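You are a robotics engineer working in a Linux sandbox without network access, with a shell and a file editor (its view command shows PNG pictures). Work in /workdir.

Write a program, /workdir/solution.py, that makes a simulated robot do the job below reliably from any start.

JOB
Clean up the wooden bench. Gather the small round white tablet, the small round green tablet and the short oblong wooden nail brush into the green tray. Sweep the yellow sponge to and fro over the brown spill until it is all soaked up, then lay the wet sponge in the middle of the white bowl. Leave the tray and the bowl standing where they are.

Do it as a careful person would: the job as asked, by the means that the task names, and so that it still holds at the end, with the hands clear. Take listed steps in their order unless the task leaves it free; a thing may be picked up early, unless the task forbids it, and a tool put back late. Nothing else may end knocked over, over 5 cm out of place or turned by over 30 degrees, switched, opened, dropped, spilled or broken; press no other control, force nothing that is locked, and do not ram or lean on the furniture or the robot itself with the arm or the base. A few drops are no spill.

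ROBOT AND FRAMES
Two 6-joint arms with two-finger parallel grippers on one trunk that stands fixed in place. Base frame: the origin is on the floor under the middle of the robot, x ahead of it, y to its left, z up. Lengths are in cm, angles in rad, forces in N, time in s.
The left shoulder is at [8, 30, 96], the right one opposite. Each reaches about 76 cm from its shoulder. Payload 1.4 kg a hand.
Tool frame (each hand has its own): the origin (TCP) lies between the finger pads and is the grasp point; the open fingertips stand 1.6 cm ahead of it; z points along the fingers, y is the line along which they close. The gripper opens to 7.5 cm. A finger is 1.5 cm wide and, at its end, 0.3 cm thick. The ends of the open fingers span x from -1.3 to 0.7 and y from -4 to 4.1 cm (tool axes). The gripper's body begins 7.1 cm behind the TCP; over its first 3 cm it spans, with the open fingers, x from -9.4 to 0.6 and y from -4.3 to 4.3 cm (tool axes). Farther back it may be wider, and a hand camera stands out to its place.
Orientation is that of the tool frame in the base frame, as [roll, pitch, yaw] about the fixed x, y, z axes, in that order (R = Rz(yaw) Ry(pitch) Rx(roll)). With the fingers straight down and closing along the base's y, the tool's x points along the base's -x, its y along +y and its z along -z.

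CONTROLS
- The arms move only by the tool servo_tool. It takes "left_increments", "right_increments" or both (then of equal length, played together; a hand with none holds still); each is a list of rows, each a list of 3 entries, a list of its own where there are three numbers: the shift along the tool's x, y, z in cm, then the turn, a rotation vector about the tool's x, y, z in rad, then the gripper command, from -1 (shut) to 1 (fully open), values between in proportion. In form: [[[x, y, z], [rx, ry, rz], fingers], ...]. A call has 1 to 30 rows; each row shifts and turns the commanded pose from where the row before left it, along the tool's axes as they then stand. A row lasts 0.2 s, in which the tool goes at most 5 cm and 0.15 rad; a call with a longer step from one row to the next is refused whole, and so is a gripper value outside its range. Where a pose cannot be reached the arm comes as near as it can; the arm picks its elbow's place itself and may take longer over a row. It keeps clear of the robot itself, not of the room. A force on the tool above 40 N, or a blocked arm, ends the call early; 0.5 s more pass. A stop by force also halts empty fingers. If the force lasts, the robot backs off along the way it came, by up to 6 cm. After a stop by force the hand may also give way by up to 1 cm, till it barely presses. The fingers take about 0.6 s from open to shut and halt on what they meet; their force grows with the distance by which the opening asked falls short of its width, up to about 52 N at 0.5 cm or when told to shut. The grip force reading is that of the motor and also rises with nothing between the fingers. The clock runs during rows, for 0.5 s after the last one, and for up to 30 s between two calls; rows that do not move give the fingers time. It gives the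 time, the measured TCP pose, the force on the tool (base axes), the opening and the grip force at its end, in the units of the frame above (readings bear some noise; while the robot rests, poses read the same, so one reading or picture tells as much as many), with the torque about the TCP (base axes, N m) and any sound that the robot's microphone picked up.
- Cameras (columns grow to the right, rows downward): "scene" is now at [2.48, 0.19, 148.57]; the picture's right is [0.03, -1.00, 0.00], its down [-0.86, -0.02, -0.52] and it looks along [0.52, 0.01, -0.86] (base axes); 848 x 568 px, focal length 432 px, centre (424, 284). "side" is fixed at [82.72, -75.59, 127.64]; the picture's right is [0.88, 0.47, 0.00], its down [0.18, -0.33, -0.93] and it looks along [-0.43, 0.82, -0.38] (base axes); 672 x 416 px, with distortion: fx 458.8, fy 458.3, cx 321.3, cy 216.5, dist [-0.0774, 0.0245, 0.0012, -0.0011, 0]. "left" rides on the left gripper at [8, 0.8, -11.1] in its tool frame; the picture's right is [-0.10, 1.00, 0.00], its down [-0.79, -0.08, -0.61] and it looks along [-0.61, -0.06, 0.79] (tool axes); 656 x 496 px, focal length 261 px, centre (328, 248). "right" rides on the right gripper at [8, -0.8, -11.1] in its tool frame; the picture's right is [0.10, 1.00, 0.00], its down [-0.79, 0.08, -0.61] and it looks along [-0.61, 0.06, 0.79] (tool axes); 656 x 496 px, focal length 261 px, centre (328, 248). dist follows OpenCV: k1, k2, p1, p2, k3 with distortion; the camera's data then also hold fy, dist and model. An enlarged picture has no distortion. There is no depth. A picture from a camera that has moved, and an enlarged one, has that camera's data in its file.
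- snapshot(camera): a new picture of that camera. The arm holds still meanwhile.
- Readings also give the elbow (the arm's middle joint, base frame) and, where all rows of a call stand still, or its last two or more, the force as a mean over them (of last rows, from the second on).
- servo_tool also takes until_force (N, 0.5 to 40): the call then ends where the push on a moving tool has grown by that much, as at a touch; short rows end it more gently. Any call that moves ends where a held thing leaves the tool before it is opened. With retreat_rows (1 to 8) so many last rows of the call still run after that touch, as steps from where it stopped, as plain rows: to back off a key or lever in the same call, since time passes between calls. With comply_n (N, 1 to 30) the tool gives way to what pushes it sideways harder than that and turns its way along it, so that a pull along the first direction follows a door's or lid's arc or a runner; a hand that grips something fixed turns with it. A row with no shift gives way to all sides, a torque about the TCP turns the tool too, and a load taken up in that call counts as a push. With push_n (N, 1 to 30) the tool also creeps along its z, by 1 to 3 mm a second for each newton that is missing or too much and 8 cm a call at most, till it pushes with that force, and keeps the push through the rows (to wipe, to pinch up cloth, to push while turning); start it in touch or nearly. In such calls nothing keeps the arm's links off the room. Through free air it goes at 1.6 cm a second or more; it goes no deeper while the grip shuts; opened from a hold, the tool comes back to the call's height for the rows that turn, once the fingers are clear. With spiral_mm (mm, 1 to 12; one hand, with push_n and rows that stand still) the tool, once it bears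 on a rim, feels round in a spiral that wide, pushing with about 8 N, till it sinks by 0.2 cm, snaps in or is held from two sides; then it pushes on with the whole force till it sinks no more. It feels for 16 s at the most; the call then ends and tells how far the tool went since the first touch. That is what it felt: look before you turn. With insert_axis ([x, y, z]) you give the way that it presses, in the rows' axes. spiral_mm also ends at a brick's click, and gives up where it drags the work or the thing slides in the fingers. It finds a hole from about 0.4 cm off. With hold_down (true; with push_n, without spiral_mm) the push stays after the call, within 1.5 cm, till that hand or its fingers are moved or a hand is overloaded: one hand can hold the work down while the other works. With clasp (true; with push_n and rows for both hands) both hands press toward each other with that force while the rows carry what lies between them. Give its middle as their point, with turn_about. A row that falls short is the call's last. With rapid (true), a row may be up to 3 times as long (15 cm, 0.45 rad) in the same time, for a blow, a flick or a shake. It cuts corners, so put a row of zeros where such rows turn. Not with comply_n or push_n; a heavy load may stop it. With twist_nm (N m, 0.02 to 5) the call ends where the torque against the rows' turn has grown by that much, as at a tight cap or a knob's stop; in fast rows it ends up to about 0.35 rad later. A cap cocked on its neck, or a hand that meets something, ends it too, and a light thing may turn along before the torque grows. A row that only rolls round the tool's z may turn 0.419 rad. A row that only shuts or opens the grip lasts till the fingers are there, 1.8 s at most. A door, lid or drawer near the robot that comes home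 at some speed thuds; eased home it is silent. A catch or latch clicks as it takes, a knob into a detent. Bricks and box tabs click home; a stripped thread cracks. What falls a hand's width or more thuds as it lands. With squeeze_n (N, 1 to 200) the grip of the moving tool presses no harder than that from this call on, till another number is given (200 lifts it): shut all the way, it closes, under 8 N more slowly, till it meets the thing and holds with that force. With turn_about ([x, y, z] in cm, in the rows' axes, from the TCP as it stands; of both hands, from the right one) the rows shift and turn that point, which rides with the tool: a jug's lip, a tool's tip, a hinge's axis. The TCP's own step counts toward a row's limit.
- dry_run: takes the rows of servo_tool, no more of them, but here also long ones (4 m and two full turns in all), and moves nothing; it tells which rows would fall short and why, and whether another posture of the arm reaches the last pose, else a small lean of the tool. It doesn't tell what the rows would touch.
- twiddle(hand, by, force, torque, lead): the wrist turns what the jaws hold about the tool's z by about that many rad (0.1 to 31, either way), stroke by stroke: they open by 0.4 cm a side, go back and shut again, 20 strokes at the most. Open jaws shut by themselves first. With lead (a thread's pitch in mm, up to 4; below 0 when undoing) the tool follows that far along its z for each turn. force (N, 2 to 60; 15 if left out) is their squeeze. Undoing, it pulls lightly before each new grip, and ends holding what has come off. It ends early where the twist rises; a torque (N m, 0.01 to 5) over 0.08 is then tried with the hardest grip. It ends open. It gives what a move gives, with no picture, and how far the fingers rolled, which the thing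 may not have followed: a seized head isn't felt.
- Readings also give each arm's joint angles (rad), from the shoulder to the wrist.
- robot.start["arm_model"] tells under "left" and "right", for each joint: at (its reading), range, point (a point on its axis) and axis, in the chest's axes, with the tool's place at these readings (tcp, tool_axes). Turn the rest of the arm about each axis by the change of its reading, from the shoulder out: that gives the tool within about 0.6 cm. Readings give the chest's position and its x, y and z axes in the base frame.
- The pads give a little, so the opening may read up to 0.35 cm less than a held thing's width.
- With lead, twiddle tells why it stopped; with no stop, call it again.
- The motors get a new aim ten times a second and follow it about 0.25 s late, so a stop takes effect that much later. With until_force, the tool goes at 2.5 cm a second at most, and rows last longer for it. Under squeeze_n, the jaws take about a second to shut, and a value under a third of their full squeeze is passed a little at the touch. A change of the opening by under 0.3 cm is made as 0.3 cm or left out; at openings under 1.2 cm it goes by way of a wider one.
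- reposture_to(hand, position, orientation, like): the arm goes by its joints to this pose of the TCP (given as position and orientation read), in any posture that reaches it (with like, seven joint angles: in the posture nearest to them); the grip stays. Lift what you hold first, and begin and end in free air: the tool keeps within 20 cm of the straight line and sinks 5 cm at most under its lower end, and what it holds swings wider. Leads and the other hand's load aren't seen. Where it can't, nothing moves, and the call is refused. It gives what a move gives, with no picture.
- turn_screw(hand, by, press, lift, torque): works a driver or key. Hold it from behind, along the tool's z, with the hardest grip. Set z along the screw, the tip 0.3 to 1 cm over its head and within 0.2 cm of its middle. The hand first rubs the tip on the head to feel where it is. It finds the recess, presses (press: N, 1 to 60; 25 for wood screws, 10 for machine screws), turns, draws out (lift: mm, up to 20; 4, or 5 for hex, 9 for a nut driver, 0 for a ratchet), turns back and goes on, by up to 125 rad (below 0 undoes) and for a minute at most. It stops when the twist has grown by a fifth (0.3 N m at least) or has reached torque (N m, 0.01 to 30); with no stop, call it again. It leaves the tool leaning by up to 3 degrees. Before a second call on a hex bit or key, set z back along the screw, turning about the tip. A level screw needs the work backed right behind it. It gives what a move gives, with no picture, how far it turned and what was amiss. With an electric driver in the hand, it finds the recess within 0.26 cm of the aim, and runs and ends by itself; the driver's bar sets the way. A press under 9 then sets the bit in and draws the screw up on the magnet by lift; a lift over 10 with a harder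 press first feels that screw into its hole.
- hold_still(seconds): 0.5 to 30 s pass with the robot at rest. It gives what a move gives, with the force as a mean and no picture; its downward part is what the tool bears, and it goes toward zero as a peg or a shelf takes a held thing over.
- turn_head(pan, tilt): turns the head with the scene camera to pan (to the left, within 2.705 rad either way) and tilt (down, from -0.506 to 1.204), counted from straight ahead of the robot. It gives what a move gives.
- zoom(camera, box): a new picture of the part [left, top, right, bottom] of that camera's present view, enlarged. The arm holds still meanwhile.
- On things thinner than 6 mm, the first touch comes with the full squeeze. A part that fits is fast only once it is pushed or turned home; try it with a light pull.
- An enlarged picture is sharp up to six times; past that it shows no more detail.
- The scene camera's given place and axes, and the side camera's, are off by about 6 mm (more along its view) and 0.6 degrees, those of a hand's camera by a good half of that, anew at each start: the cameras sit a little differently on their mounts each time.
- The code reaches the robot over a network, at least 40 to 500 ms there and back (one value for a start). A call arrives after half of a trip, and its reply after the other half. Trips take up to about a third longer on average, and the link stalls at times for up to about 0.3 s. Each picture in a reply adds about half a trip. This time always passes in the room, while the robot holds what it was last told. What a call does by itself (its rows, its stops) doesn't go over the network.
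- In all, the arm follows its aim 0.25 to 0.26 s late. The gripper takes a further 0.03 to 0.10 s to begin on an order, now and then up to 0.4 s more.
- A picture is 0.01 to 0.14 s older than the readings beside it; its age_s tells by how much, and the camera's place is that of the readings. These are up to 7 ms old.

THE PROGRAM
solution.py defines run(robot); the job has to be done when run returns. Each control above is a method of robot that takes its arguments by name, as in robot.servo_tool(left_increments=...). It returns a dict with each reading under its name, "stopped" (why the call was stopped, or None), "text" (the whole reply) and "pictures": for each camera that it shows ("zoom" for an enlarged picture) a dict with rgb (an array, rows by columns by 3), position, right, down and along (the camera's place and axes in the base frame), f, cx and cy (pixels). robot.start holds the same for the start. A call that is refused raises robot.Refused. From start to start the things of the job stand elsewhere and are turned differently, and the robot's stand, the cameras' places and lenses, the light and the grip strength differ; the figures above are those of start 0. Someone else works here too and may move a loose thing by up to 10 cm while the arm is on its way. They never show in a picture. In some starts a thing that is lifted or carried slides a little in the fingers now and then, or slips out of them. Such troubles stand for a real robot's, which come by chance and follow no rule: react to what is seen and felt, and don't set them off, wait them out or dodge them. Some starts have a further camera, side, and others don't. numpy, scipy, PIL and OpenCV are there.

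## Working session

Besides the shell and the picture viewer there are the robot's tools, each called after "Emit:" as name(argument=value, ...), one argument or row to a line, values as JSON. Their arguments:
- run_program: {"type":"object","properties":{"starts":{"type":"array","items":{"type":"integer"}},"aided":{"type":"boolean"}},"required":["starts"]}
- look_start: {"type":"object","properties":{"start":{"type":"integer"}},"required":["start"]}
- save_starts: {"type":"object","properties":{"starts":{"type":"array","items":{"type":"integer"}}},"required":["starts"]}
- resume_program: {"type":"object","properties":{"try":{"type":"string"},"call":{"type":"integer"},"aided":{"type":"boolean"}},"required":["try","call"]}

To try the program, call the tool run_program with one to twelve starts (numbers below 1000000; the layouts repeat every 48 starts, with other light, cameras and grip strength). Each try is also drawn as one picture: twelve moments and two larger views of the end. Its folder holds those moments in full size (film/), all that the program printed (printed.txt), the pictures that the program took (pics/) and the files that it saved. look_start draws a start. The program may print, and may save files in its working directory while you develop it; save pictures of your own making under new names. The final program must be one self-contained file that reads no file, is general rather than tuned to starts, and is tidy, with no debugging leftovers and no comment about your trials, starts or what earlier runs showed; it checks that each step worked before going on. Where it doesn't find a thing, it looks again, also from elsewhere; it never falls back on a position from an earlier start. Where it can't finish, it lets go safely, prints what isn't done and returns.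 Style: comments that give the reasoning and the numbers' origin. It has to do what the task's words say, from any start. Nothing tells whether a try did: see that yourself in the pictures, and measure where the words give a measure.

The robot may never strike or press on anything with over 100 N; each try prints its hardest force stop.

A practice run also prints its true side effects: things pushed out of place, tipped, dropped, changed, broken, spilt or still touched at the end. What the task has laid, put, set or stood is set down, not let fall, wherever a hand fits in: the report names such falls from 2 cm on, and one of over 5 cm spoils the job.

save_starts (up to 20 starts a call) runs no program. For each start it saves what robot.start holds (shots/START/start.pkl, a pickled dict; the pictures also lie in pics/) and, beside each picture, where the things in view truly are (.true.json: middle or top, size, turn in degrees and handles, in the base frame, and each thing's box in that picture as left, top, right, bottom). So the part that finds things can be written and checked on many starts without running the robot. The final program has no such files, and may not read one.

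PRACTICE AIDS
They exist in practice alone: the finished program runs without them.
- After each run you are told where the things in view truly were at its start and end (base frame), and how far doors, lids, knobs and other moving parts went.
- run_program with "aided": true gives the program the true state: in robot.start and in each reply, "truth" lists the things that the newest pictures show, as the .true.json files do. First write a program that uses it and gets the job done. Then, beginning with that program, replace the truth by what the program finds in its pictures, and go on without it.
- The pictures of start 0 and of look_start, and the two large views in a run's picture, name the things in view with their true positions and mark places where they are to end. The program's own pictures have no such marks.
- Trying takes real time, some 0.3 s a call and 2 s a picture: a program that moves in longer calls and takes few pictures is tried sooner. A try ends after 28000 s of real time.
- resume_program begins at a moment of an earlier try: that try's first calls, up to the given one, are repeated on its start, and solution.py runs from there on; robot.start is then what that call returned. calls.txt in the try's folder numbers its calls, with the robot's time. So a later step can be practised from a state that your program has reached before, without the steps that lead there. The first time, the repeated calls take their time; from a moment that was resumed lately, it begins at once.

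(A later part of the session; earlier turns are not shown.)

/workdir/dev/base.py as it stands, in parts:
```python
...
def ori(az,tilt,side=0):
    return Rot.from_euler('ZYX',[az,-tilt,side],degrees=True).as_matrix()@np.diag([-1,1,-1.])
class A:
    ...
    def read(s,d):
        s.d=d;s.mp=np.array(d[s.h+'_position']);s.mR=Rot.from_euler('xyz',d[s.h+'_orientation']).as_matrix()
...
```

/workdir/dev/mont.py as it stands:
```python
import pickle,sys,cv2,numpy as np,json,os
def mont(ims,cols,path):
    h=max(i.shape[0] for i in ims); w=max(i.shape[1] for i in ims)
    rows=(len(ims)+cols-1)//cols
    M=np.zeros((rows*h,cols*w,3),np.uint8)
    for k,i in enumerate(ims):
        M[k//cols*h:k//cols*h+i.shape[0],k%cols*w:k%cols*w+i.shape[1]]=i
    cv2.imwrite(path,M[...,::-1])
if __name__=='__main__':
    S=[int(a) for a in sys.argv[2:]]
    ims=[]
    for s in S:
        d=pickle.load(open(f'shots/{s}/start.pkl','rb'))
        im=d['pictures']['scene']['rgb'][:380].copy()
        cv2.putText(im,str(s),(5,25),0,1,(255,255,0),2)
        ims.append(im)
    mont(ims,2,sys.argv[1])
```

View /workdir/dev/a.png

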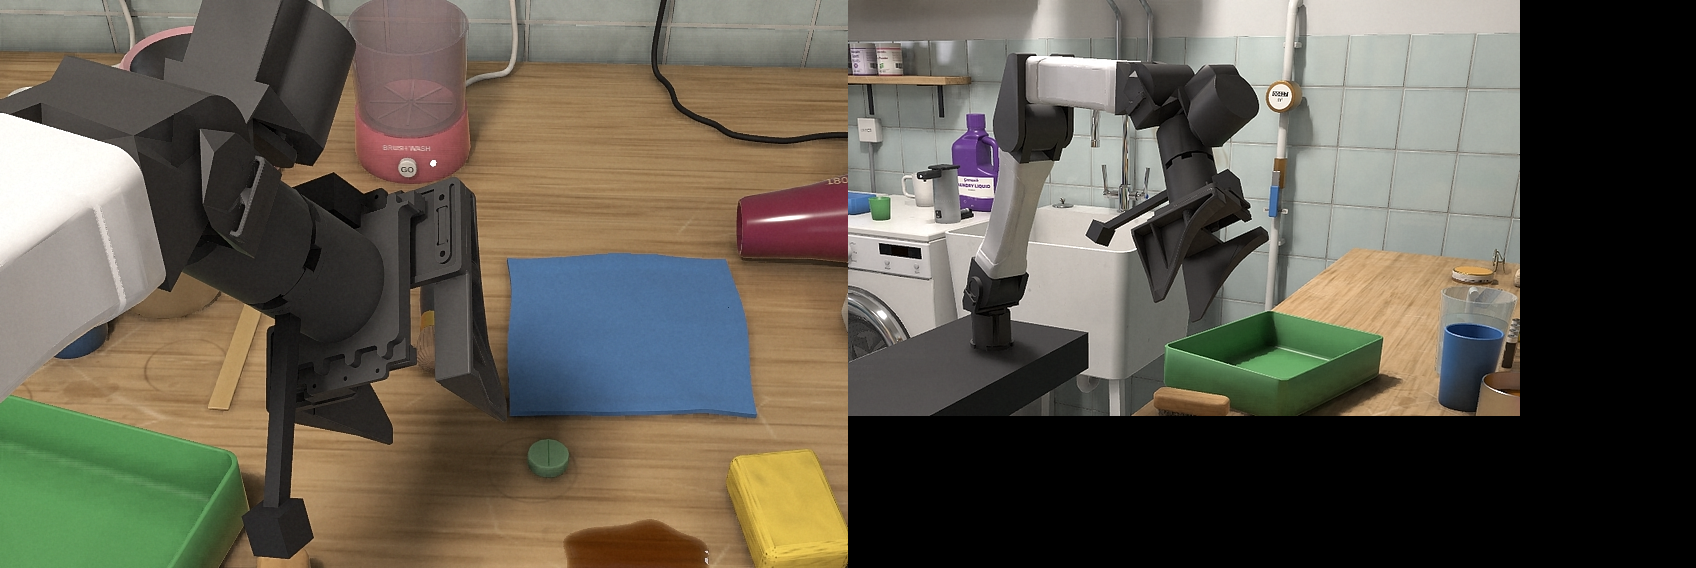

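View /workdir/dev/b.png

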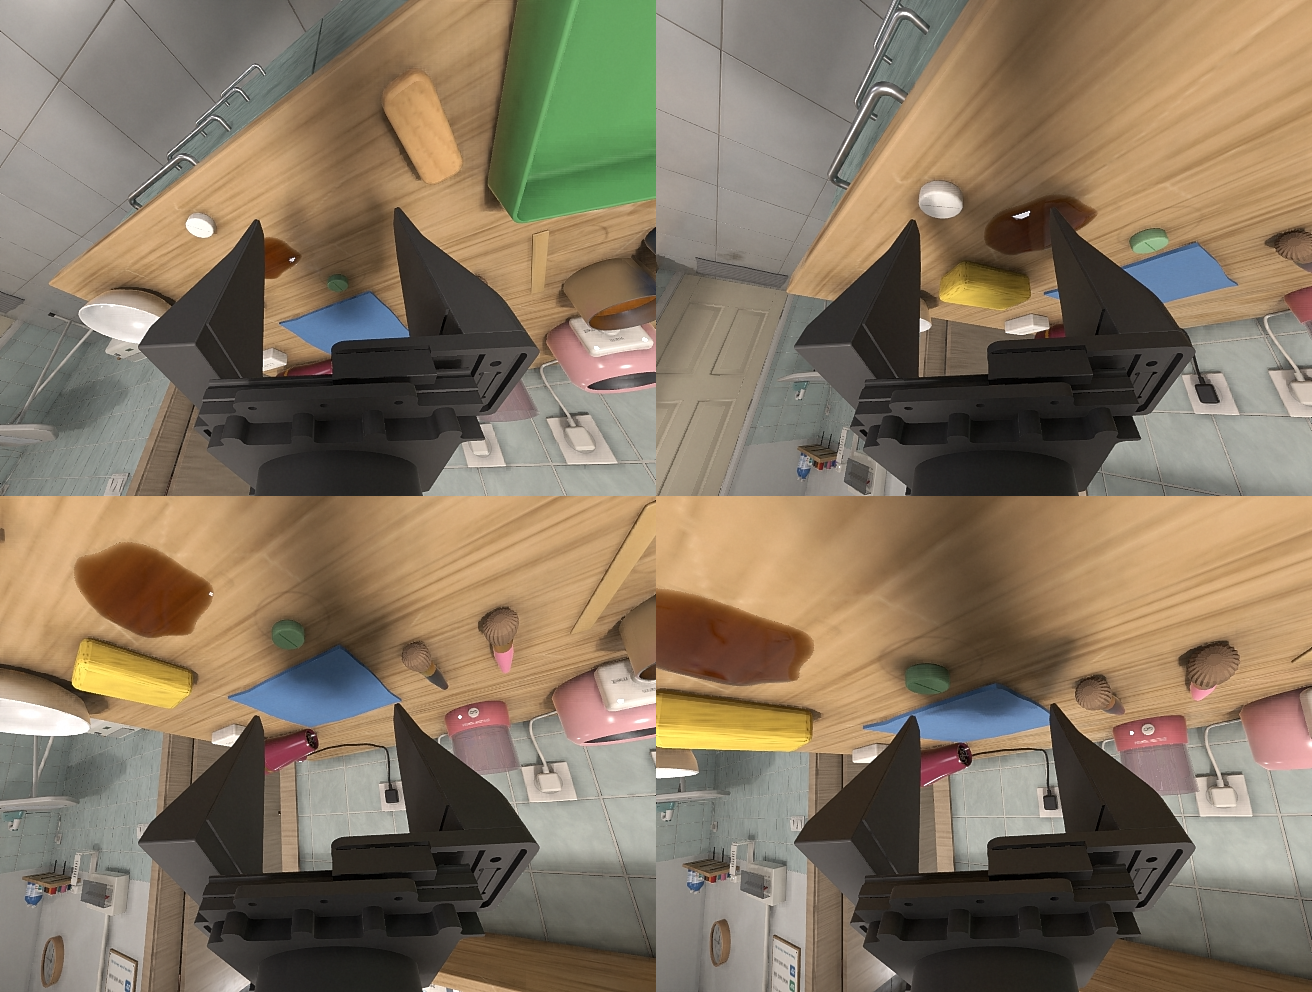

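View /workdir/runs/002_start0/pics/012_zoom.png

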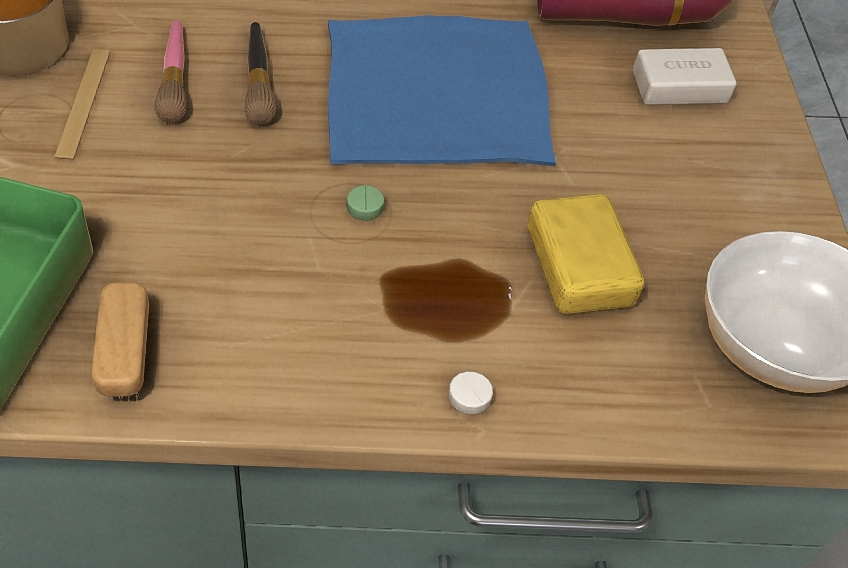

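```bash
cd /workdir; cat > dev/chk.py <<'E'
import sys; sys.path.insert(0,'dev')
from mont import mont
import cv2,pickle,numpy as np
from scipy.optimize import least_squares
from scipy.spatial.transform import Rotation as Rot
np.set_printoptions(precision=2,suppress=True,linewidth=200)
L=pickle.load(open('runs/002_start0/log.pkl','rb'))
def proj(c,P):
    v=np.asarray(P,float)-c['position']; z=v@c['along']
    return np.stack([v@c['right']/z*c['f']+c['cx'],v@c['down']/z*c['f']+c['cy']],-1)
ims=[]
for t,d in L:
    if t[0]=='left':
        c=d['pictures']['left']; im=c['rgb'].copy()
        for P in [[43.9,-10.4,87.2],[62.8,-2.6,87.2],[67.6, 0.5, 86.5], [68.4, -19.2, 86.3], [88.3, -18.5, 86.3], [87.5, 1.2, 86.4],[46.5,15.6,89.4],[57,-20,89.4]]:
            u=proj(c,P); cv2.drawMarker(im,(int(u[0]),int(u[1])),(255,0,0),0,10,1)
        ims.append(im)
mont(ims[:4],2,'dev/a.png')
# start pictures: where do the tips lie, and how wrong is the pose
import json,os
for s in [0,2,3,4,5,6,7,8,9,10]:
    d=pickle.load(open(f'shots/{s}/start.pkl','rb'))
    for h in ['left','right']:
        c=d['pictures'][h]; R=Rot.from_euler('xyz',d[h+'_orientation']).as_matrix(); p=np.array(d[h+'_position'])
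        T=json.load(open(f'shots/{s}/pics/000_{h}.true.json'))['things']
        o=[]
        for t in T:
            if 'tablet' in t['name']:
                b=t['box']; o.append((t['name'][:5],(np.array([b[0]+b[2],b[1]+b[3]])/2-proj(c,t['centre'])).round(0).tolist()))
        print(s,h,c['f'],c['rgb'].shape,R.T@(c['position']-p),R.T@c['along'],R.T@c['right'],o)
E
python3 dev/chk.py
```

```text
Traceback (most recent call last):
  File "/workdir/dev/chk.py", line 29, in <module>
    b=t['box']; o.append((t['name'][:5],(np.array([b[0]+b[2],b[1]+b[3]])/2-proj(c,t['centre'])).round(0).tolist()))
      ~^^^^^^^
KeyError: 'box'
```

View /workdir/dev/a.png

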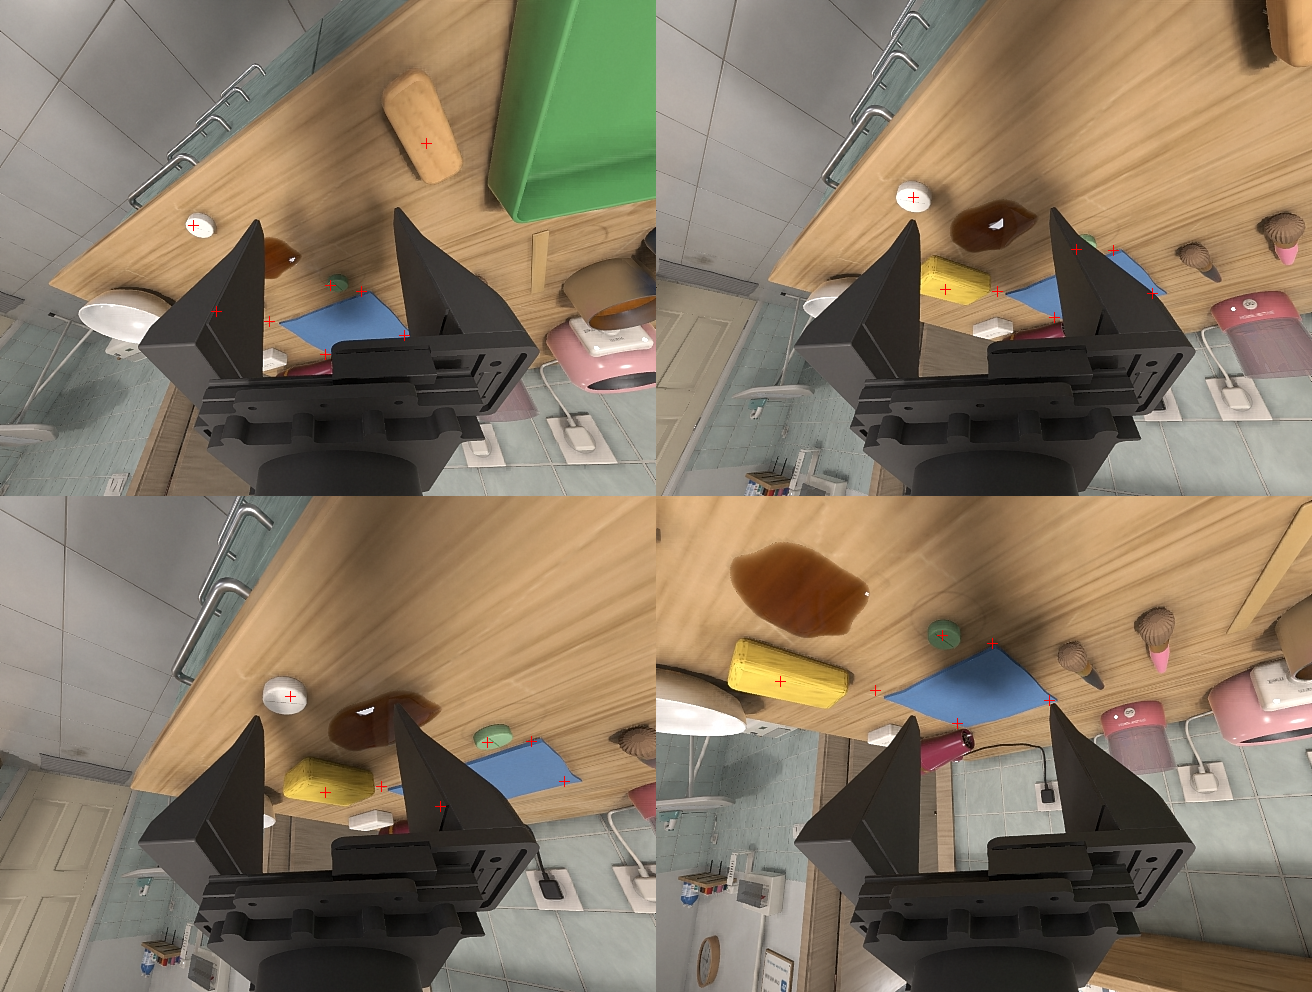

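```bash
cd /workdir; cat > dev/chk.py <<'E'
import sys; sys.path.insert(0,'dev')
from mont import mont
import cv2,pickle,numpy as np
from scipy.spatial.transform import Rotation as Rot
np.set_printoptions(precision=2,suppress=True,linewidth=200)
def proj(c,P):
    v=np.asarray(P,float)-c['position']; z=v@c['along']
    return np.stack([v@c['right']/z*c['f']+c['cx'],v@c['down']/z*c['f']+c['cy']],-1)
import json,os
ims=[]
for s in [0]+list(range(2,20)):
    d=pickle.load(open(f'shots/{s}/start.pkl','rb'))
    for h in ['left','right']:
        c=d['pictures'][h]; R=Rot.from_euler('xyz',d[h+'_orientation']).as_matrix(); p=np.array(d[h+'_position'])
        T=json.load(open(f'shots/{s}/pics/000_{h}.true.json'))['things']
        o=[]
        for t in T:
            if 'tablet' in t['name'] and 'box' in t:
                b=t['box']; o.append((t['name'][:3],(np.array([b[0]+b[2],b[1]+b[3]])/2-proj(c,t['centre'])).round(0).tolist()))
        print(s,h,c['f'],c['rgb'].shape[:2],c.get('dist'),R.T@(c['position']-p),R.T@c['along'],o)
        if s<8:
            im=c['rgb'].copy()
            for y in (-3.75,3.75):
                for x in (-.3,):
                    u=proj(c,p+R@[x,y,1.6]); cv2.drawMarker(im,(int(u[0]),int(u[1])),(255,0,0),0,10,1)
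            ims.append(cv2.resize(im[120:340,180:480],None,fx=1.3,fy=1.3))
mont(ims,4,'dev/a.png')
E
python3 dev/chk.py
```

```text
0 left 260.6 (496, 656) None [  8.09   0.86 -11.13] [-0.61 -0.06  0.79] [('toi', [20.0, -7.0])]
0 right 260.6 (496, 656) None [  8.    -0.69 -11.04] [-0.61  0.06  0.79] [('des', [8.0, -9.0]), ('toi', [7.0, -8.0])]
2 left 260.6 (496, 656) None [  8.14   0.72 -11.14] [-0.61 -0.06  0.79] [('toi', [-23.0, 11.0])]
2 right 260.6 (496, 656) None [  8.12  -0.71 -11.03] [-0.61  0.06  0.79] [('des', [-6.0, -34.0]), ('toi', [17.0, -32.0])]
3 left 260.6 (496, 656) None [  8.     0.69 -11.12] [-0.61 -0.06  0.79] [('toi', [-20.0, -10.0])]
3 right 260.6 (496, 656) None [  8.12  -0.83 -11.04] [-0.61  0.06  0.79] [('des', [5.0, -17.0])]
4 left 260.6 (496, 656) None [  8.04   0.67 -11.12] [-0.61 -0.06  0.79] [('des', [-22.0, 4.0])]
4 right 260.6 (496, 656) None [  8.16  -0.84 -11.06] [-0.61  0.06  0.79] []
5 left 260.6 (496, 656) None [  8.02   0.71 -11.12] [-0.61 -0.06  0.79] [('toi', [-18.0, -10.0])]
5 right 260.6 (496, 656) None [  8.09  -0.85 -11.05] [-0.61  0.06  0.79] [('des', [-1.0, 3.0]), ('toi', [4.0, 7.0])]
6 left 260.6 (496, 656) None [  7.99   0.86 -11.15] [-0.61 -0.06  0.79] [('toi', [11.0, -11.0])]
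6 right 260.6 (496, 656) None [  7.96  -0.82 -11.03] [-0.61  0.06  0.79] [('des', [-7.0, 11.0]), ('toi', [-8.0, 14.0])]
7 left 260.6 (496, 656) None [  8.1    0.83 -11.13] [-0.61 -0.06  0.79] [('des', [16.0, -40.0]), ('toi', [4.0, -29.0])]
7 right 260.6 (496, 656) None [  8.04  -0.7  -11.04] [-0.61  0.06  0.79] [('des', [-8.0, 14.0])]
8 left 260.6 (496, 656) None [  8.02   0.91 -11.14] [-0.61 -0.06  0.79] [('toi', [2.0, -6.0])]
8 right 260.6 (496, 656) None [  7.95  -0.74 -11.05] [-0.61  0.06  0.79] [('toi', [-11.0, -2.0])]
9 left 260.6 (496, 656) None [  8.01   0.72 -11.13] [-0.61 -0.06  0.79] [('des', [46.0, -1.0])]
9 right 260.6 (496, 656) None [  8.1   -0.81 -11.05] [-0.61  0.06  0.79] [('des', [-19.0, -15.0]), ('toi', [-25.0, -29.0])]
10 left 260.6 (496, 656) None [  8.12   0.76 -11.09] [-0.61 -0.06  0.79] [('toi', [-25.0, 10.0])]
10 right 260.6 (496, 656) None [  8.09  -0.75 -11.04] [-0.61  0.06  0.79] [('des', [-9.0, -4.0]), ('toi', [-2.0, 3.0])]
11 left 260.6 (496, 656) None [  8.07   0.72 -11.12] [-0.61 -0.06  0.79] [('des', [30.0, 0.0]), ('toi', [15.0, -4.0])]
11 right 260.6 (496, 656) None [  8.1   -0.76 -11.05] [-0.61  0.06  0.79] [('des', [-13.0, -25.0]), ('toi', [17.0, -21.0])]
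12 left 260.6 (496, 656) None [  8.1    0.68 -11.14] [-0.61 -0.06  0.79] [('toi', [-15.0, 2.0])]
12 right 260.6 (496, 656) None [  8.13  -0.79 -11.03] [-0.61  0.06  0.79] [('toi', [-13.0, 11.0])]
13 left 260.6 (496, 656) None [  8.06   0.91 -11.12] [-0.61 -0.06  0.79] []
13 right 260.6 (496, 656) None [  7.95  -0.74 -11.01] [-0.61  0.06  0.79] [('des', [-0.0, -24.0]), ('toi', [2.0, -27.0])]
14 left 260.6 (496, 656) None [  8.13   0.79 -11.11] [-0.61 -0.06  0.79] [('des', [17.0, -20.0]), ('toi', [3.0, -15.0])]
14 right 260.6 (496, 656) None [  8.05  -0.72 -11.06] [-0.61  0.06  0.79] [('toi', [-9.0, -6.0])]
15 left 260.6 (496, 656) None [  7.97   0.79 -11.13] [-0.61 -0.06  0.79] [('des', [-9.0, -10.0]), ('toi', [-8.0, -15.0])]
15 right 260.6 (496, 656) None [  8.01  -0.86 -11.03] [-0.61  0.06  0.79] [('toi', [-8.0, 1.0])]
16 left 260.6 (496, 656) None [  8.25   0.73 -11.01] [-0.61 -0.06  0.79] [('des', [-26.0, -1.0]), ('toi', [-17.0, 3.0])]
16 right 260.6 (496, 656) None [  8.12  -0.75 -11.04] [-0.61  0.06  0.79] [('des', [-7.0, -16.0]), ('toi', [-7.0, -16.0])]
17 left 260.6 (496, 656) None [  8.04   0.69 -11.13] [-0.61 -0.06  0.79] [('des', [3.0, -12.0]), ('toi', [-3.0, -10.0])]
17 right 260.6 (496, 656) None [  8.12  -0.82 -11.06] [-0.61  0.06  0.79] [('toi', [3.0, 2.0])]
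18 left 260.6 (496, 656) None [  8.02   0.71 -11.12] [-0.61 -0.06  0.79] [('toi', [-2.0, -4.0])]
18 right 260.6 (496, 656) None [  8.09  -0.82 -11.03] [-0.61  0.06  0.79] [('des', [-4.0, 5.0]), ('toi', [-0.0, 8.0])]
19 left 260.6 (496, 656) None [  8.06   0.69 -11.12] [-0.61 -0.06  0.79] [('des', [-14.0, 8.0]), ('toi', [-9.0, 10.0])]
19 right 260.6 (496, 656) None [  8.12  -0.8  -11.03] [-0.61  0.06  0.79] [('des', [-71.0, 2.0])]
```

View /workdir/dev/a.png

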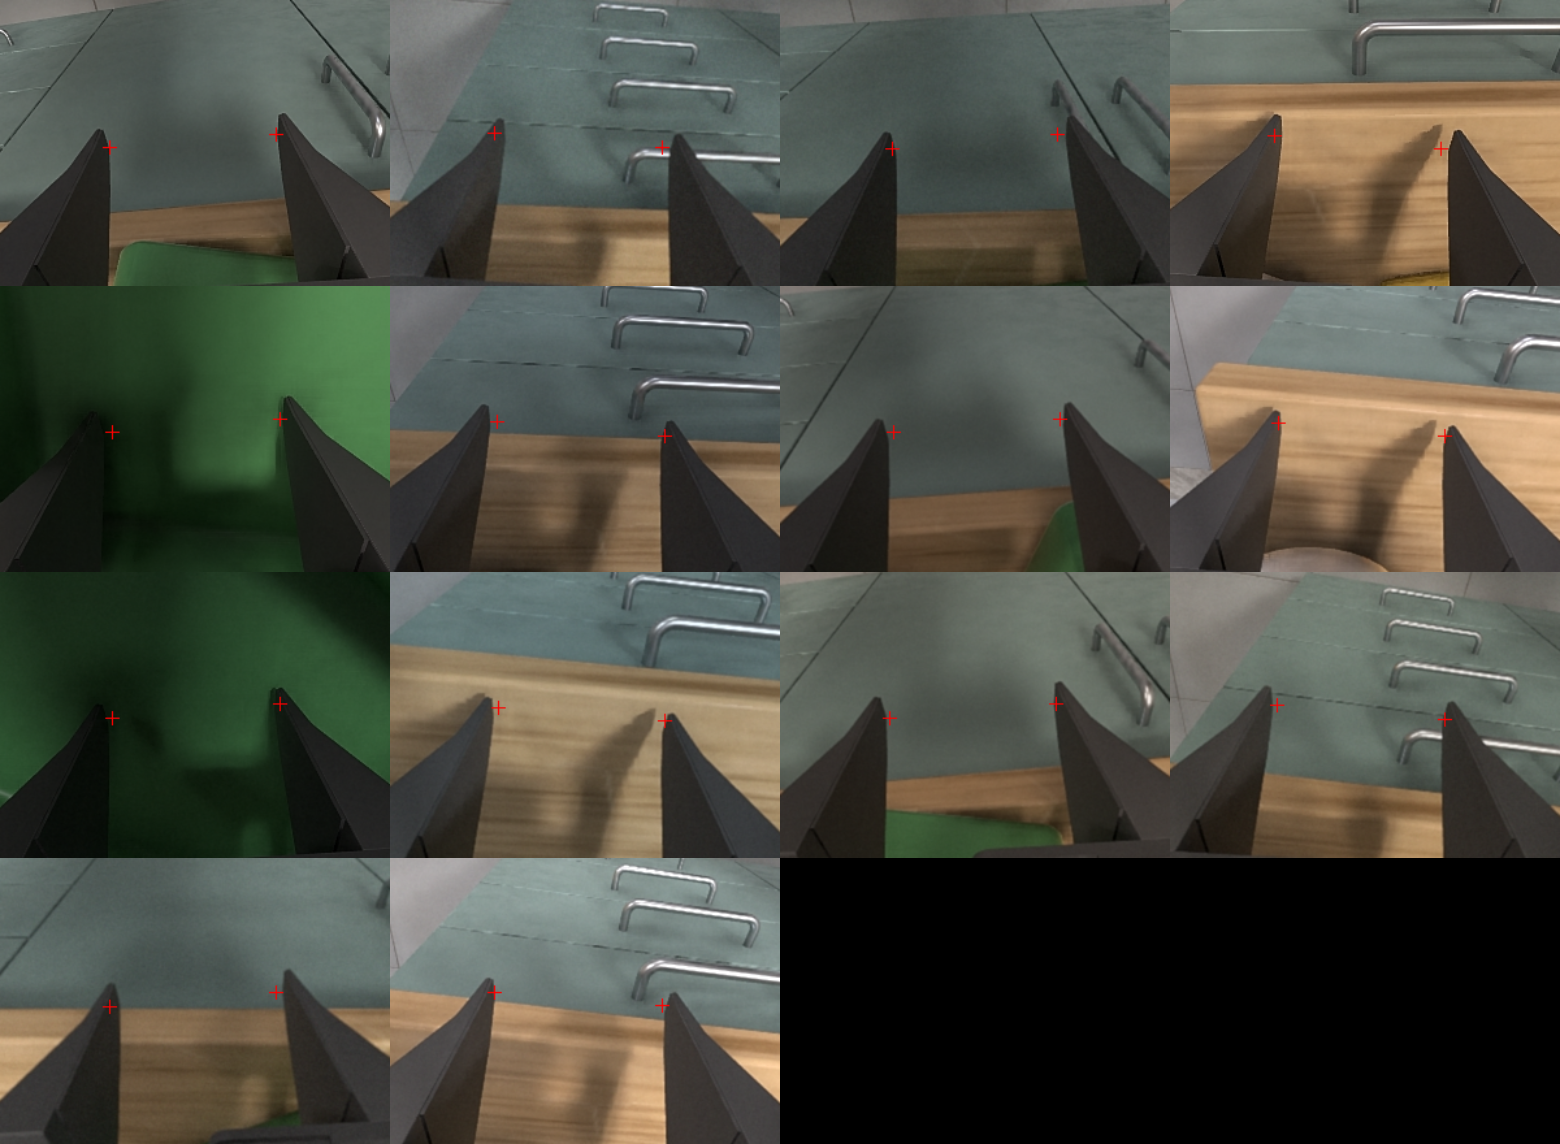

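```bash
cd /workdir; cat > dev/k2.py <<'E'
import numpy as np
from scipy.spatial.transform import Rotation
def attitude(heading, lean, side=0.0):
    a=np.stack(np.broadcast_arrays(heading,-np.asarray(lean),side),-1)
    return Rotation.from_euler('ZYX',a,degrees=True).as_matrix()@np.diag([-1.,1.,-1.])
class Kinematics:
    def __init__(self, model, chest):
        keep=[i for i,a in enumerate(model['axis']) if np.linalg.norm(a)>.5]
        self.at=np.array(model['at'])[keep]; self.limits=np.array(model['range'])[keep]
        self.points=np.array(model['point'])[keep]+chest
        ax=np.array(model['axis'])[keep]; self.axes=ax/np.linalg.norm(ax,axis=1)[:,None]
        self.tcp=np.array(model['tcp'])+chest
        self.tool=Rotation.from_matrix(np.array(model['tool_axes']).T).as_matrix()
        p,a=self.points,self.axes
        wrist=p[5]+a[5]*((p[4]-p[5])@a[5])
        self.wrist=self.tool.T@(wrist-self.tcp)
        self.base=p[0,:2]
        self.offset=np.linalg.norm(p[1,:2]-self.base)
        self.lengths=[np.linalg.norm(v) for v in (p[2]-p[1],p[3]-p[2],wrist-p[3])]
        self.signs=np.ones(6);self.zero=np.zeros(6)
        raw=self._angles(self.tcp,self.tool)[0]
        for j in range(6):
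            q=self.at.copy();q[j]+=.05
            self.signs[j]=np.sign(self._angles(*self.forward(q))[0][j]-raw[j])
        self.zero=self.at-self.signs*raw
    def forward(self,q):
        R=np.eye(3);t=np.zeros(3)
        for p,a,d in zip(self.points,self.axes,q-self.at):
            T=Rotation.from_rotvec(a*d).as_matrix(); t=t+R@(p-T@p); R=R@T
        return R@self.tcp+t,R@self.tool
    def _angles(self,p,R):
        upper,fore,link=self.lengths
        w=p+R@self.wrist
        dx,dy=w[...,0]-self.base[0],w[...,1]-self.base[1]
        yaw=np.arctan2(dy,dx);c,s=np.cos(yaw),np.sin(yaw)
        z,x=R[...,2],R[...,0]
        zr,zs=c*z[...,0]+s*z[...,1],c*z[...,1]-s*z[...,0]
        pitch=np.arctan2(zr,-z[...,2])
        swing=np.arcsin(np.clip(zs,-1,1))
        n=np.stack([-c*np.cos(pitch),-s*np.cos(pitch),-np.sin(pitch)],-1)
        roll=np.arctan2((np.cross(n,x)*z).sum(-1),(n*x).sum(-1))
        r=np.hypot(dx,dy)-self.offset-link*np.sin(pitch)
        h=w[...,2]-self.points[1,2]+link*np.cos(pitch)
        d=np.hypot(r,h)
        bend=np.arccos(np.clip((d*d-upper**2-fore**2)/(2*upper*fore),-1,1))
        rise=np.arctan2(h,r)+np.arctan2(fore*np.sin(bend),upper+fore*np.cos(bend))
        return np.stack([yaw,rise,bend,pitch-(rise-bend)-np.pi/2,swing,roll],-1),upper+fore-d
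    def inverse(self,p,R):
        raw,slack=self._angles(p,R)
        return self.zero+self.signs*raw,slack
    def margin(self,p,R):
        q,slack=self.inverse(p,R)
        return np.minimum(slack,15*np.minimum(q-self.limits[:,0],self.limits[:,1]-q).min(-1))
E
cat > dev/chk.py <<'E'
import sys; sys.path.insert(0,'dev')
from mont import mont
from k2 import *
import cv2,pickle,json
np.set_printoptions(precision=3,suppress=True,linewidth=200)
for s in (0,7):
  d=pickle.load(open(f'shots/{s}/start.pkl','rb'))
  for h in ['left','right']:
    K=Kinematics(d['arm_model'][h],np.array([0,0,96.]))
    print(K.wrist,K.lengths,K.offset,K.signs,K.zero)
    e=[]
    for i in range(50):
        q=K.at+np.random.uniform(-.7,.7,6); p,R=K.forward(q); e.append(K.inverse(p,R)[0]-q)
    print(np.abs(e).max(0))
L=pickle.load(open('runs/002_start0/log.pkl','rb'))
def proj(c,P):
    v=np.asarray(P,float)-c['position']; z=v@c['along']
    return np.stack([v@c['right']/z*c['f']+c['cx'],v@c['down']/z*c['f']+c['cy']],-1),c['f']/z
p=np.array([48.71,4.84,104.72]);
import re
txt=open('runs/002_start0/pics/048_zoom.json').read();print(txt)
from base import ori
R=Rotation.from_rotvec(np.radians([-45.45,1.36,84.85])).as_matrix()@ori(-90,0)
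w=7.5
S=[(8,.8,-11.1,.2),(8.6,.8,-11.9,2),(4,.8,-11.1,.8),(-4.4,0,-9,4.5),(-4.4,0,-14,3.3),(-8.3,0,-16.6,4),(-4.4,0,-24,4)]
for sg in (-1,1):
    S+=[(-.1,sg*(w/2+.15),1,.6),(-1,sg*(w/2+.5),-1.5,1.3),(-2,sg*(w/2+.9),-4,2.2),(-1,sg*(w/2+1),-6.5,1.7),(-7,sg*(w/2+1),-6.5,2.2)]
S=np.array(S);ims=[]
for t,d in L:
    if t in('zscene','zside'):
        c=d['pictures']['zoom'];im=c['rgb'].copy()
        u,k=proj(c,p+S[:,:3]@R.T)
        for a,b,r in zip(u,k,S[:,3]): cv2.circle(im,(int(a[0]),int(a[1])),int(b*r),(255,0,0),1)
        ims.append(im)
mont(ims,2,'dev/a.png')
E
python3 dev/chk.py
```

```text
[ -4.4    -0.004 -16.629] [np.float64(26.40518509687065), np.float64(25.21844959548465), np.float64(7.405197677314016)] 2.000024999843752 [-1. -1.  1. -1.  1. -1.] [-0.     1.571  0.24  -0.24   1.571 -0.   ]
[0. 0. 0. 0. 0. 0.]
[ -4.405   0.001 -16.63 ] [np.float64(26.40212491448369), np.float64(25.22471208953633), np.float64(7.399486617976211)] 2.0 [ 1. -1.  1. -1. -1.  1.] [ 0.     1.571  0.24  -0.24   1.571 -0.   ]
[0. 0. 0. 0. 0. 0.]
[ -4.396  -0.001 -16.624] [np.float64(26.398191225915465), np.float64(25.21650451589197), np.float64(7.400141731958435)] 1.9964969321288724 [-1. -1.  1. -1.  1. -1.] [-0.     1.57   0.241 -0.24   1.571 -0.   ]
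[0. 0. 0. 0. 0. 0.]
[ -4.401   0.004 -16.627] [np.float64(26.404895379455688), np.float64(25.229516444038325), np.float64(7.3964323588121355)] 2.000024999843752 [ 1. -1.  1. -1. -1.  1.] [-0.     1.571  0.24  -0.24   1.571 -0.   ]
[0. 0. 0. 0. 0. 0.]
{"position": [3.0, 0.38, 149.15], "right": [0.05, -0.9988, 0.0], "down": [-0.8126, -0.0407, -0.5814], "along": [0.5807, 0.0291, -0.8136], "f": 1115.7, "cx": 467.9, "cy": 622.2, "age_s": 0.045}
```

View /workdir/dev/a.png

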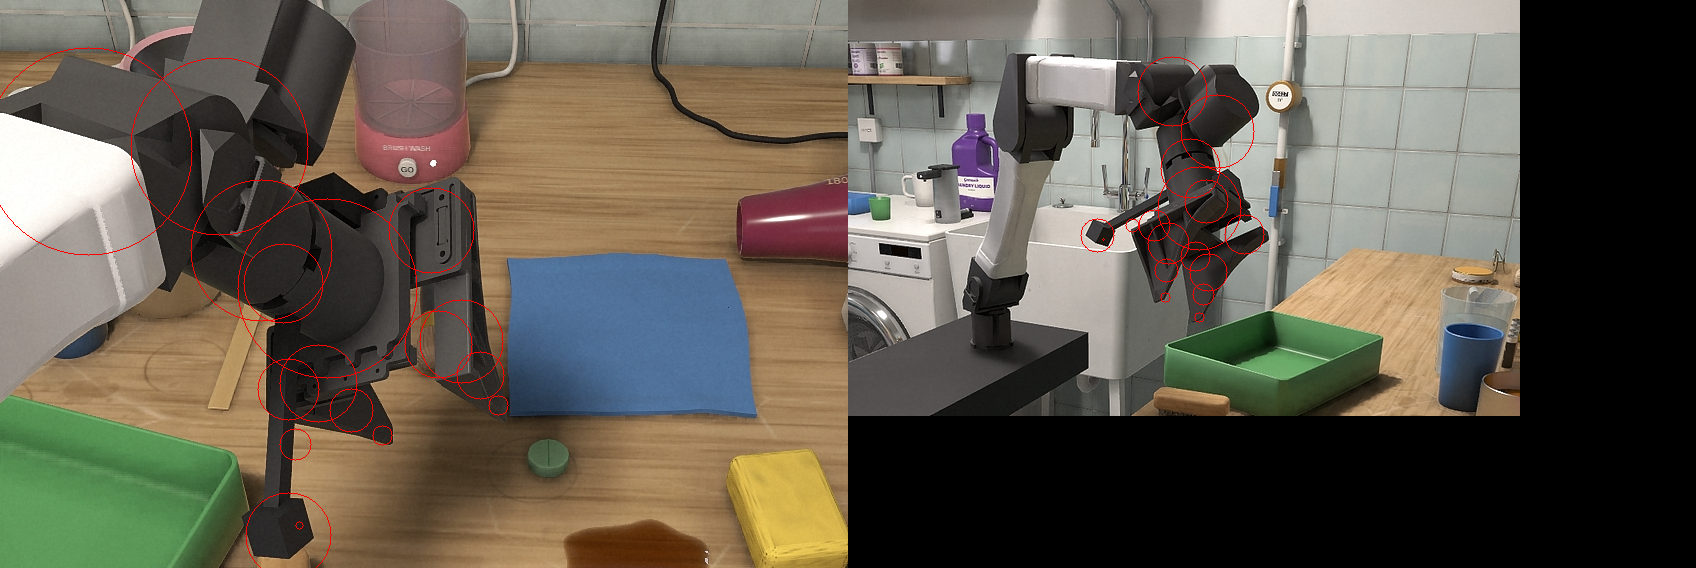

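```bash
cd /workdir; cat > dev/plan.py <<'E'
import sys; sys.path.insert(0,'dev')
from k2 import *
import pickle,json
np.set_printoptions(precision=1,suppress=True,linewidth=200)
def spheres(w,cy):
    S=[(8.7,cy,-12,1.7),(4.5,cy,-12,.8),(-4.4,0,-9,4.5),(-4.4,0,-14,3.3),(-8.3,0,-18,4),(-4.4,0,-24,4)]
    for sg in (-1,1):
        S+=[(-.1,sg*(w/2+.15),1,.6),(-1,sg*(w/2+.5),-1.5,1.3),(-2,sg*(w/2+.9),-4,2.0),(-.8,sg*(w/2+1),-6.5,1.5),(-7,sg*(w/2+1),-6.5,2.2)]
    return np.array(S)
def box(P,c,yaw,size):
    a=np.radians(yaw);d=P-c
    l=np.stack([d[...,0]*np.cos(a)+d[...,1]*np.sin(a),-d[...,0]*np.sin(a)+d[...,1]*np.cos(a),d[...,2]],-1)
    q=np.abs(l)-np.array(size)/2
    return np.linalg.norm(np.maximum(q,0),axis=-1)+np.minimum(q.max(-1),0)
for s in [0]+list(range(2,20)):
    d=pickle.load(open(f'shots/{s}/start.pkl','rb'))
    T={t['name']:t for t in json.load(open(f'shots/{s}/pics/000_scene.true.json'))['things'] if 'centre' in t}
    for n in ['descaling tablet','toilet tablet','nail brush']:
      out=[]
      for h in ['left','right']:
        K=Kinematics(d['arm_model'][h],np.array([0,0,96.]))
        t=T[n]
        H=np.arange(-180,180,5.) if 'tab' in n else np.array([t['yaw'],t['yaw']+180])
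        g=np.stack(np.meshgrid(H,np.arange(-60,56,2.5),np.arange(-20,21,2.5)),-1).reshape(-1,3)
        R=attitude(*g.T)
        tip=np.array([-.1,0,1.0]); p=np.array(t['centre'])+[0,0,.1]-R@tip
        m=np.minimum(K.margin(p,R),K.margin(p+[0,0,3.5],R))
        S=spheres(5.5 if 'tab' in n else 6.5,.8 if h=='left' else -.8)
        P=p[:,None]+np.einsum('nij,kj->nki',R,S[:,:3])
        cl=(P[:,:6,2]-86-S[:6,3]).min(1)
        for o in ['peg tray','manicure bowl']:
            cl=np.minimum(cl,(box(P,T[o]['centre'],T[o]['yaw'],T[o]['size'])-S[:,3]).min(1)+.5)
        cl=np.minimum(cl,(box(P,T['cleaning sponge']['centre'],10,[9.5,6,3.4])-S[:,3]).min(1)+.5)
        cost=np.abs(g[:,1])/20+(g[:,2]/8)**2+3*np.maximum(0,3-cl)+np.where(m>.4,0,1e3)+np.maximum(0,1.5-m)
        i=cost.argmin(); out.append('%s %s m%.1f cl%.1f c%.1f'%(h,g[i],m[i],cl[i],cost[i]) if cost[i]<1e3 else h+' none')
      print(s,n[:6],t['centre'][:2],' | '.join(out))
E
python3 dev/plan.py
```

```text
0 descal [43.9, -10.4] left [-165.  -15.    5.] m1.4 cl4.7 c1.2 | right [-90.   0.   0.] m1.6 cl4.7 c0.0
0 toilet [62.8, -2.6] left [-30.  45.   0.] m0.6 cl2.0 c6.3 | right [25. 40.  0.] m0.7 cl3.3 c2.8
0 nail b [46.5, 15.6] left [ 4. 45. 10.] m14.6 cl3.0 c3.8 | right [ 4.  42.5 10. ] m2.4 cl2.9 c3.9
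2 descal [41.2, -7.8] left [70.  -2.5 -2.5] m1.5 cl6.0 c0.2 | right [-85.   0.   0.] m1.6 cl6.2 c0.0
2 toilet [60.1, -4.6] left [-35.   42.5   0. ] m0.7 cl2.6 c4.0 | right [20. 35.  0.] m1.6 cl4.6 c1.8
2 nail b [51.6, -1.1] left [293.   27.5   2.5] m1.5 cl6.4 c1.5 | right [293.    0.   12.5] m1.5 cl7.1 c2.4
3 descal [42.2, -2.8] left [-155.    0.    0.] m1.7 cl6.2 c0.0 | right [-80.   0.   0.] m1.6 cl6.2 c0.0
3 toilet [46.0, 16.6] left [-135.    0.    0.] m1.8 cl5.3 c0.0 | right [30. 40.  0.] m1.5 cl3.3 c2.0
3 nail b [55.1, 8.9] left [-143.   -17.5    0. ] m1.6 cl5.5 c0.9 | right [37.  42.5  0. ] m1.9 cl3.7 c2.1
4 descal [43.3, 1.5] left [-150.    0.    0.] m2.7 cl6.2 c0.0 | right [-75.   0.   0.] m1.9 cl6.2 c0.0
4 toilet [56.6, 14.3] left [-135.   -10.     2.5] m1.7 cl5.3 c0.6 | right [40. 50.  0.] m0.9 cl0.6 c10.2
4 nail b [45.0, 20.0] left [95.  0.  0.] m3.8 cl3.0 c0.0 | right [ 95.  45. -10.] m1.1 cl3.0 c4.2
5 descal [43.8, -11.8] left [-50.   27.5   0. ] m1.5 cl6.5 c1.4 | right [-90.   0.   0.] m2.0 cl4.8 c0.0
5 toilet [61.9, 2.4] left [-20.   40.   -2.5] m1.4 cl3.1 c2.1 | right [40.  42.5 -5. ] m0.5 cl2.7 c4.6
5 nail b [48.6, 4.1] left [-8.  17.5  0. ] m2.4 cl3.0 c0.9 | right [-8.  30.   2.5] m1.8 cl3.6 c1.6
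6 descal [41.9, -5.0] left [-160.     0.     2.5] m1.7 cl6.2 c0.1 | right [-80.   0.   0.] m2.2 cl6.2 c0.0
6 toilet [61.9, -1.9] left [-30.   42.5   0. ] m0.6 cl2.6 c4.1 | right [25. 40.  0.] m1.2 cl3.3 c2.3
6 nail b [47.1, 3.2] left [20.  12.5 -2.5] m1.7 cl3.5 c0.7 | right [20.  22.5  0. ] m1.8 cl4.7 c1.1
7 descal [37.1, -3.1] left [-160.    0.    0.] m2.6 cl6.2 c0.0 | right [-75.   0.   0.] m2.0 cl6.2 c0.0
7 toilet [38.1, 7.1] left [-150.    0.    0.] m2.5 cl6.2 c0.0 | right [-65.   0.   0.] m1.6 cl6.2 c0.0
7 nail b [52.4, 0.1] left [-9.  27.5  0. ] m1.5 cl7.6 c1.4 | right [-9.  30.   2.5] m1.6 cl6.9 c1.6
8 descal [42.0, 11.2] left [-145.    0.    0.] m1.6 cl6.2 c0.0 | right [-70.  -17.5   2.5] m1.6 cl4.4 c1.0
8 toilet [57.7, 2.0] left [-30.   32.5   0. ] m1.4 cl5.2 c1.7 | right [20.  37.5  0. ] m1.5 cl4.0 c1.9
8 nail b [45.0, 2.4] left [280.    7.5   2.5] m1.4 cl7.8 c0.5 | right [280. -10.   0.] m1.5 cl6.4 c0.5
9 descal [43.7, -6.3] left [-160.    -7.5    2.5] m1.6 cl5.5 c0.5 | right [-85.   0.   0.] m1.6 cl6.2 c0.0
9 toilet [65.1, 5.5] left [-10.  45.   0.] m1.6 cl2.0 c5.4 | right [40.  52.5 -7.5] m0.4 cl-0.1 c13.8
9 nail b [49.2, 4.8] left [-30.  15.   0.] m1.5 cl4.2 c0.8 | right [150.   -5.  -12.5] m1.5 cl3.2 c2.7
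10 descal [42.9, -0.7] left [-155.    0.    0.] m2.0 cl6.2 c0.0 | right [-75.   0.   0.] m2.5 cl6.2 c0.0
10 toilet [58.6, 4.9] left [-40.   32.5   0. ] m1.6 cl5.2 c1.6 | right [35. 40.  0.] m0.7 cl3.3 c2.8
10 nail b [40.6, 9.1] left [86.  0.  0.] m1.7 cl7.3 c0.0 | right [86.  22.5  0. ] m1.6 cl8.2 c1.1
11 descal [43.7, -4.4] left [-155.    -2.5    2.5] m1.7 cl6.0 c0.2 | right [-80.   0.   0.] m2.3 cl6.2 c0.0
11 toilet [60.9, 0.4] left [-30.  40.   0.] m1.4 cl3.3 c2.1 | right [30. 40.  0.] m1.0 cl3.3 c2.5
11 nail b [45.0, 8.2] left [262.   0.   0.] m1.7 cl7.3 c0.0 | right [82.  27.5 -2.5] m1.8 cl5.7 c1.5
12 descal [37.1, 2.8] left [-155.    0.    0.] m2.6 cl6.2 c0.0 | right [-70.   0.   0.] m1.7 cl6.2 c0.0
12 toilet [59.4, 13.1] left [-135.  -20.    5.] m1.6 cl3.9 c1.4 | right [40.  52.5  0. ] m0.6 cl-0.1 c12.7
12 nail b [50.9, 5.6] left [71.  -7.5 -5. ] m1.5 cl4.9 c0.8 | right [71. 35.  0.] m1.8 cl5.7 c1.8
13 descal [49.9, -3.5] left [-155.  -15.    5.] m1.5 cl4.7 c1.1 | right [-85.   -2.5   2.5] m1.7 cl6.0 c0.2
13 toilet [67.9, 12.0] left [ 5.  47.5  0. ] m1.5 cl-0.7 c13.5 | right none
13 nail b [46.7, 3.2] left [14.  12.5 -2.5] m2.0 cl3.7 c0.7 | right [14.  22.5  0. ] m1.9 cl4.2 c1.1
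14 descal [41.1, -0.6] left [-155.    0.    0.] m2.4 cl6.2 c0.0 | right [-75.   0.   0.] m2.1 cl6.2 c0.0
14 toilet [55.2, 1.3] left [-150.   -27.5    2.5] m1.5 cl3.1 c1.5 | right [20.  32.5  0. ] m1.7 cl5.2 c1.6
14 nail b [43.1, 9.5] left [244.   0.   0.] m3.6 cl7.3 c0.0 | right [64. 25.  0.] m1.7 cl6.1 c1.2
15 descal [46.9, 12.1] left [-140.    0.    0.] m1.8 cl6.2 c0.0 | right [45.  32.5  0. ] m1.5 cl5.2 c1.6
15 toilet [63.5, -5.4] left [-30.  50.   0.] m0.7 cl0.6 c10.5 | right [25. 40.  0.] m1.2 cl3.3 c2.3
15 nail b [43.9, 4.1] left [316.    7.5   0. ] m2.2 cl7.8 c0.4 | right [136.    0.   -7.5] m1.8 cl7.2 c0.9
16 descal [49.2, 5.6] left [-145.     0.     2.5] m1.8 cl6.2 c0.1 | right [-80.  -22.5   2.5] m1.4 cl3.8 c1.3
16 toilet [54.9, 10.0] left [-140.   -10.     2.5] m1.8 cl5.3 c0.6 | right [40. 40.  0.] m0.6 cl3.3 c2.9
16 nail b [46.5, 12.8] left [15.   0.  -2.5] m1.8 cl4.2 c0.1 | right [15.  37.5  2.5] m1.9 cl5.0 c2.0
17 descal [45.0, 5.4] left [-145.    0.    0.] m2.7 cl6.2 c0.0 | right [160.   -7.5  -2.5] m1.5 cl5.5 c0.5
17 toilet [66.1, 5.8] left [-35.   42.5   7.5] m0.4 cl2.6 c5.2 | right [40.  55.  -7.5] m0.4 cl-0.8 c16.0
17 nail b [47.8, 12.7] left [ 8. 10. 10.] m1.4 cl2.5 c3.6 | right [ 8. 35. 10.] m1.6 cl2.2 c5.6
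18 descal [43.5, -8.5] left [-165.   -12.5    2.5] m1.4 cl5.0 c0.8 | right [-85.   0.   0.] m2.2 cl5.1 c0.0
18 toilet [64.6, -0.4] left [-25.   47.5   0. ] m1.1 cl1.3 c7.9 | right [25. 45.  0.] m0.4 cl2.0 c6.4
18 nail b [42.8, 9.8] left [-104.    0.    0.] m3.5 cl7.3 c0.0 | right [76.  25.  -2.5] m1.7 cl8.2 c1.3
19 descal [45.2, 11.4] left [-140.    0.    0.] m2.3 cl6.2 c0.0 | right [30. 30.  0.] m1.6 cl5.2 c1.5
19 toilet [53.4, 9.8] left [-140.    -2.5    2.5] m1.5 cl6.0 c0.2 | right [30. 40.  0.] m1.6 cl3.3 c2.0
19 nail b [49.4, 1.8] left [-3. 20.  0.] m1.4 cl8.2 c1.1 | right [-3.  25.   2.5] m1.5 cl8.1 c1.3
```

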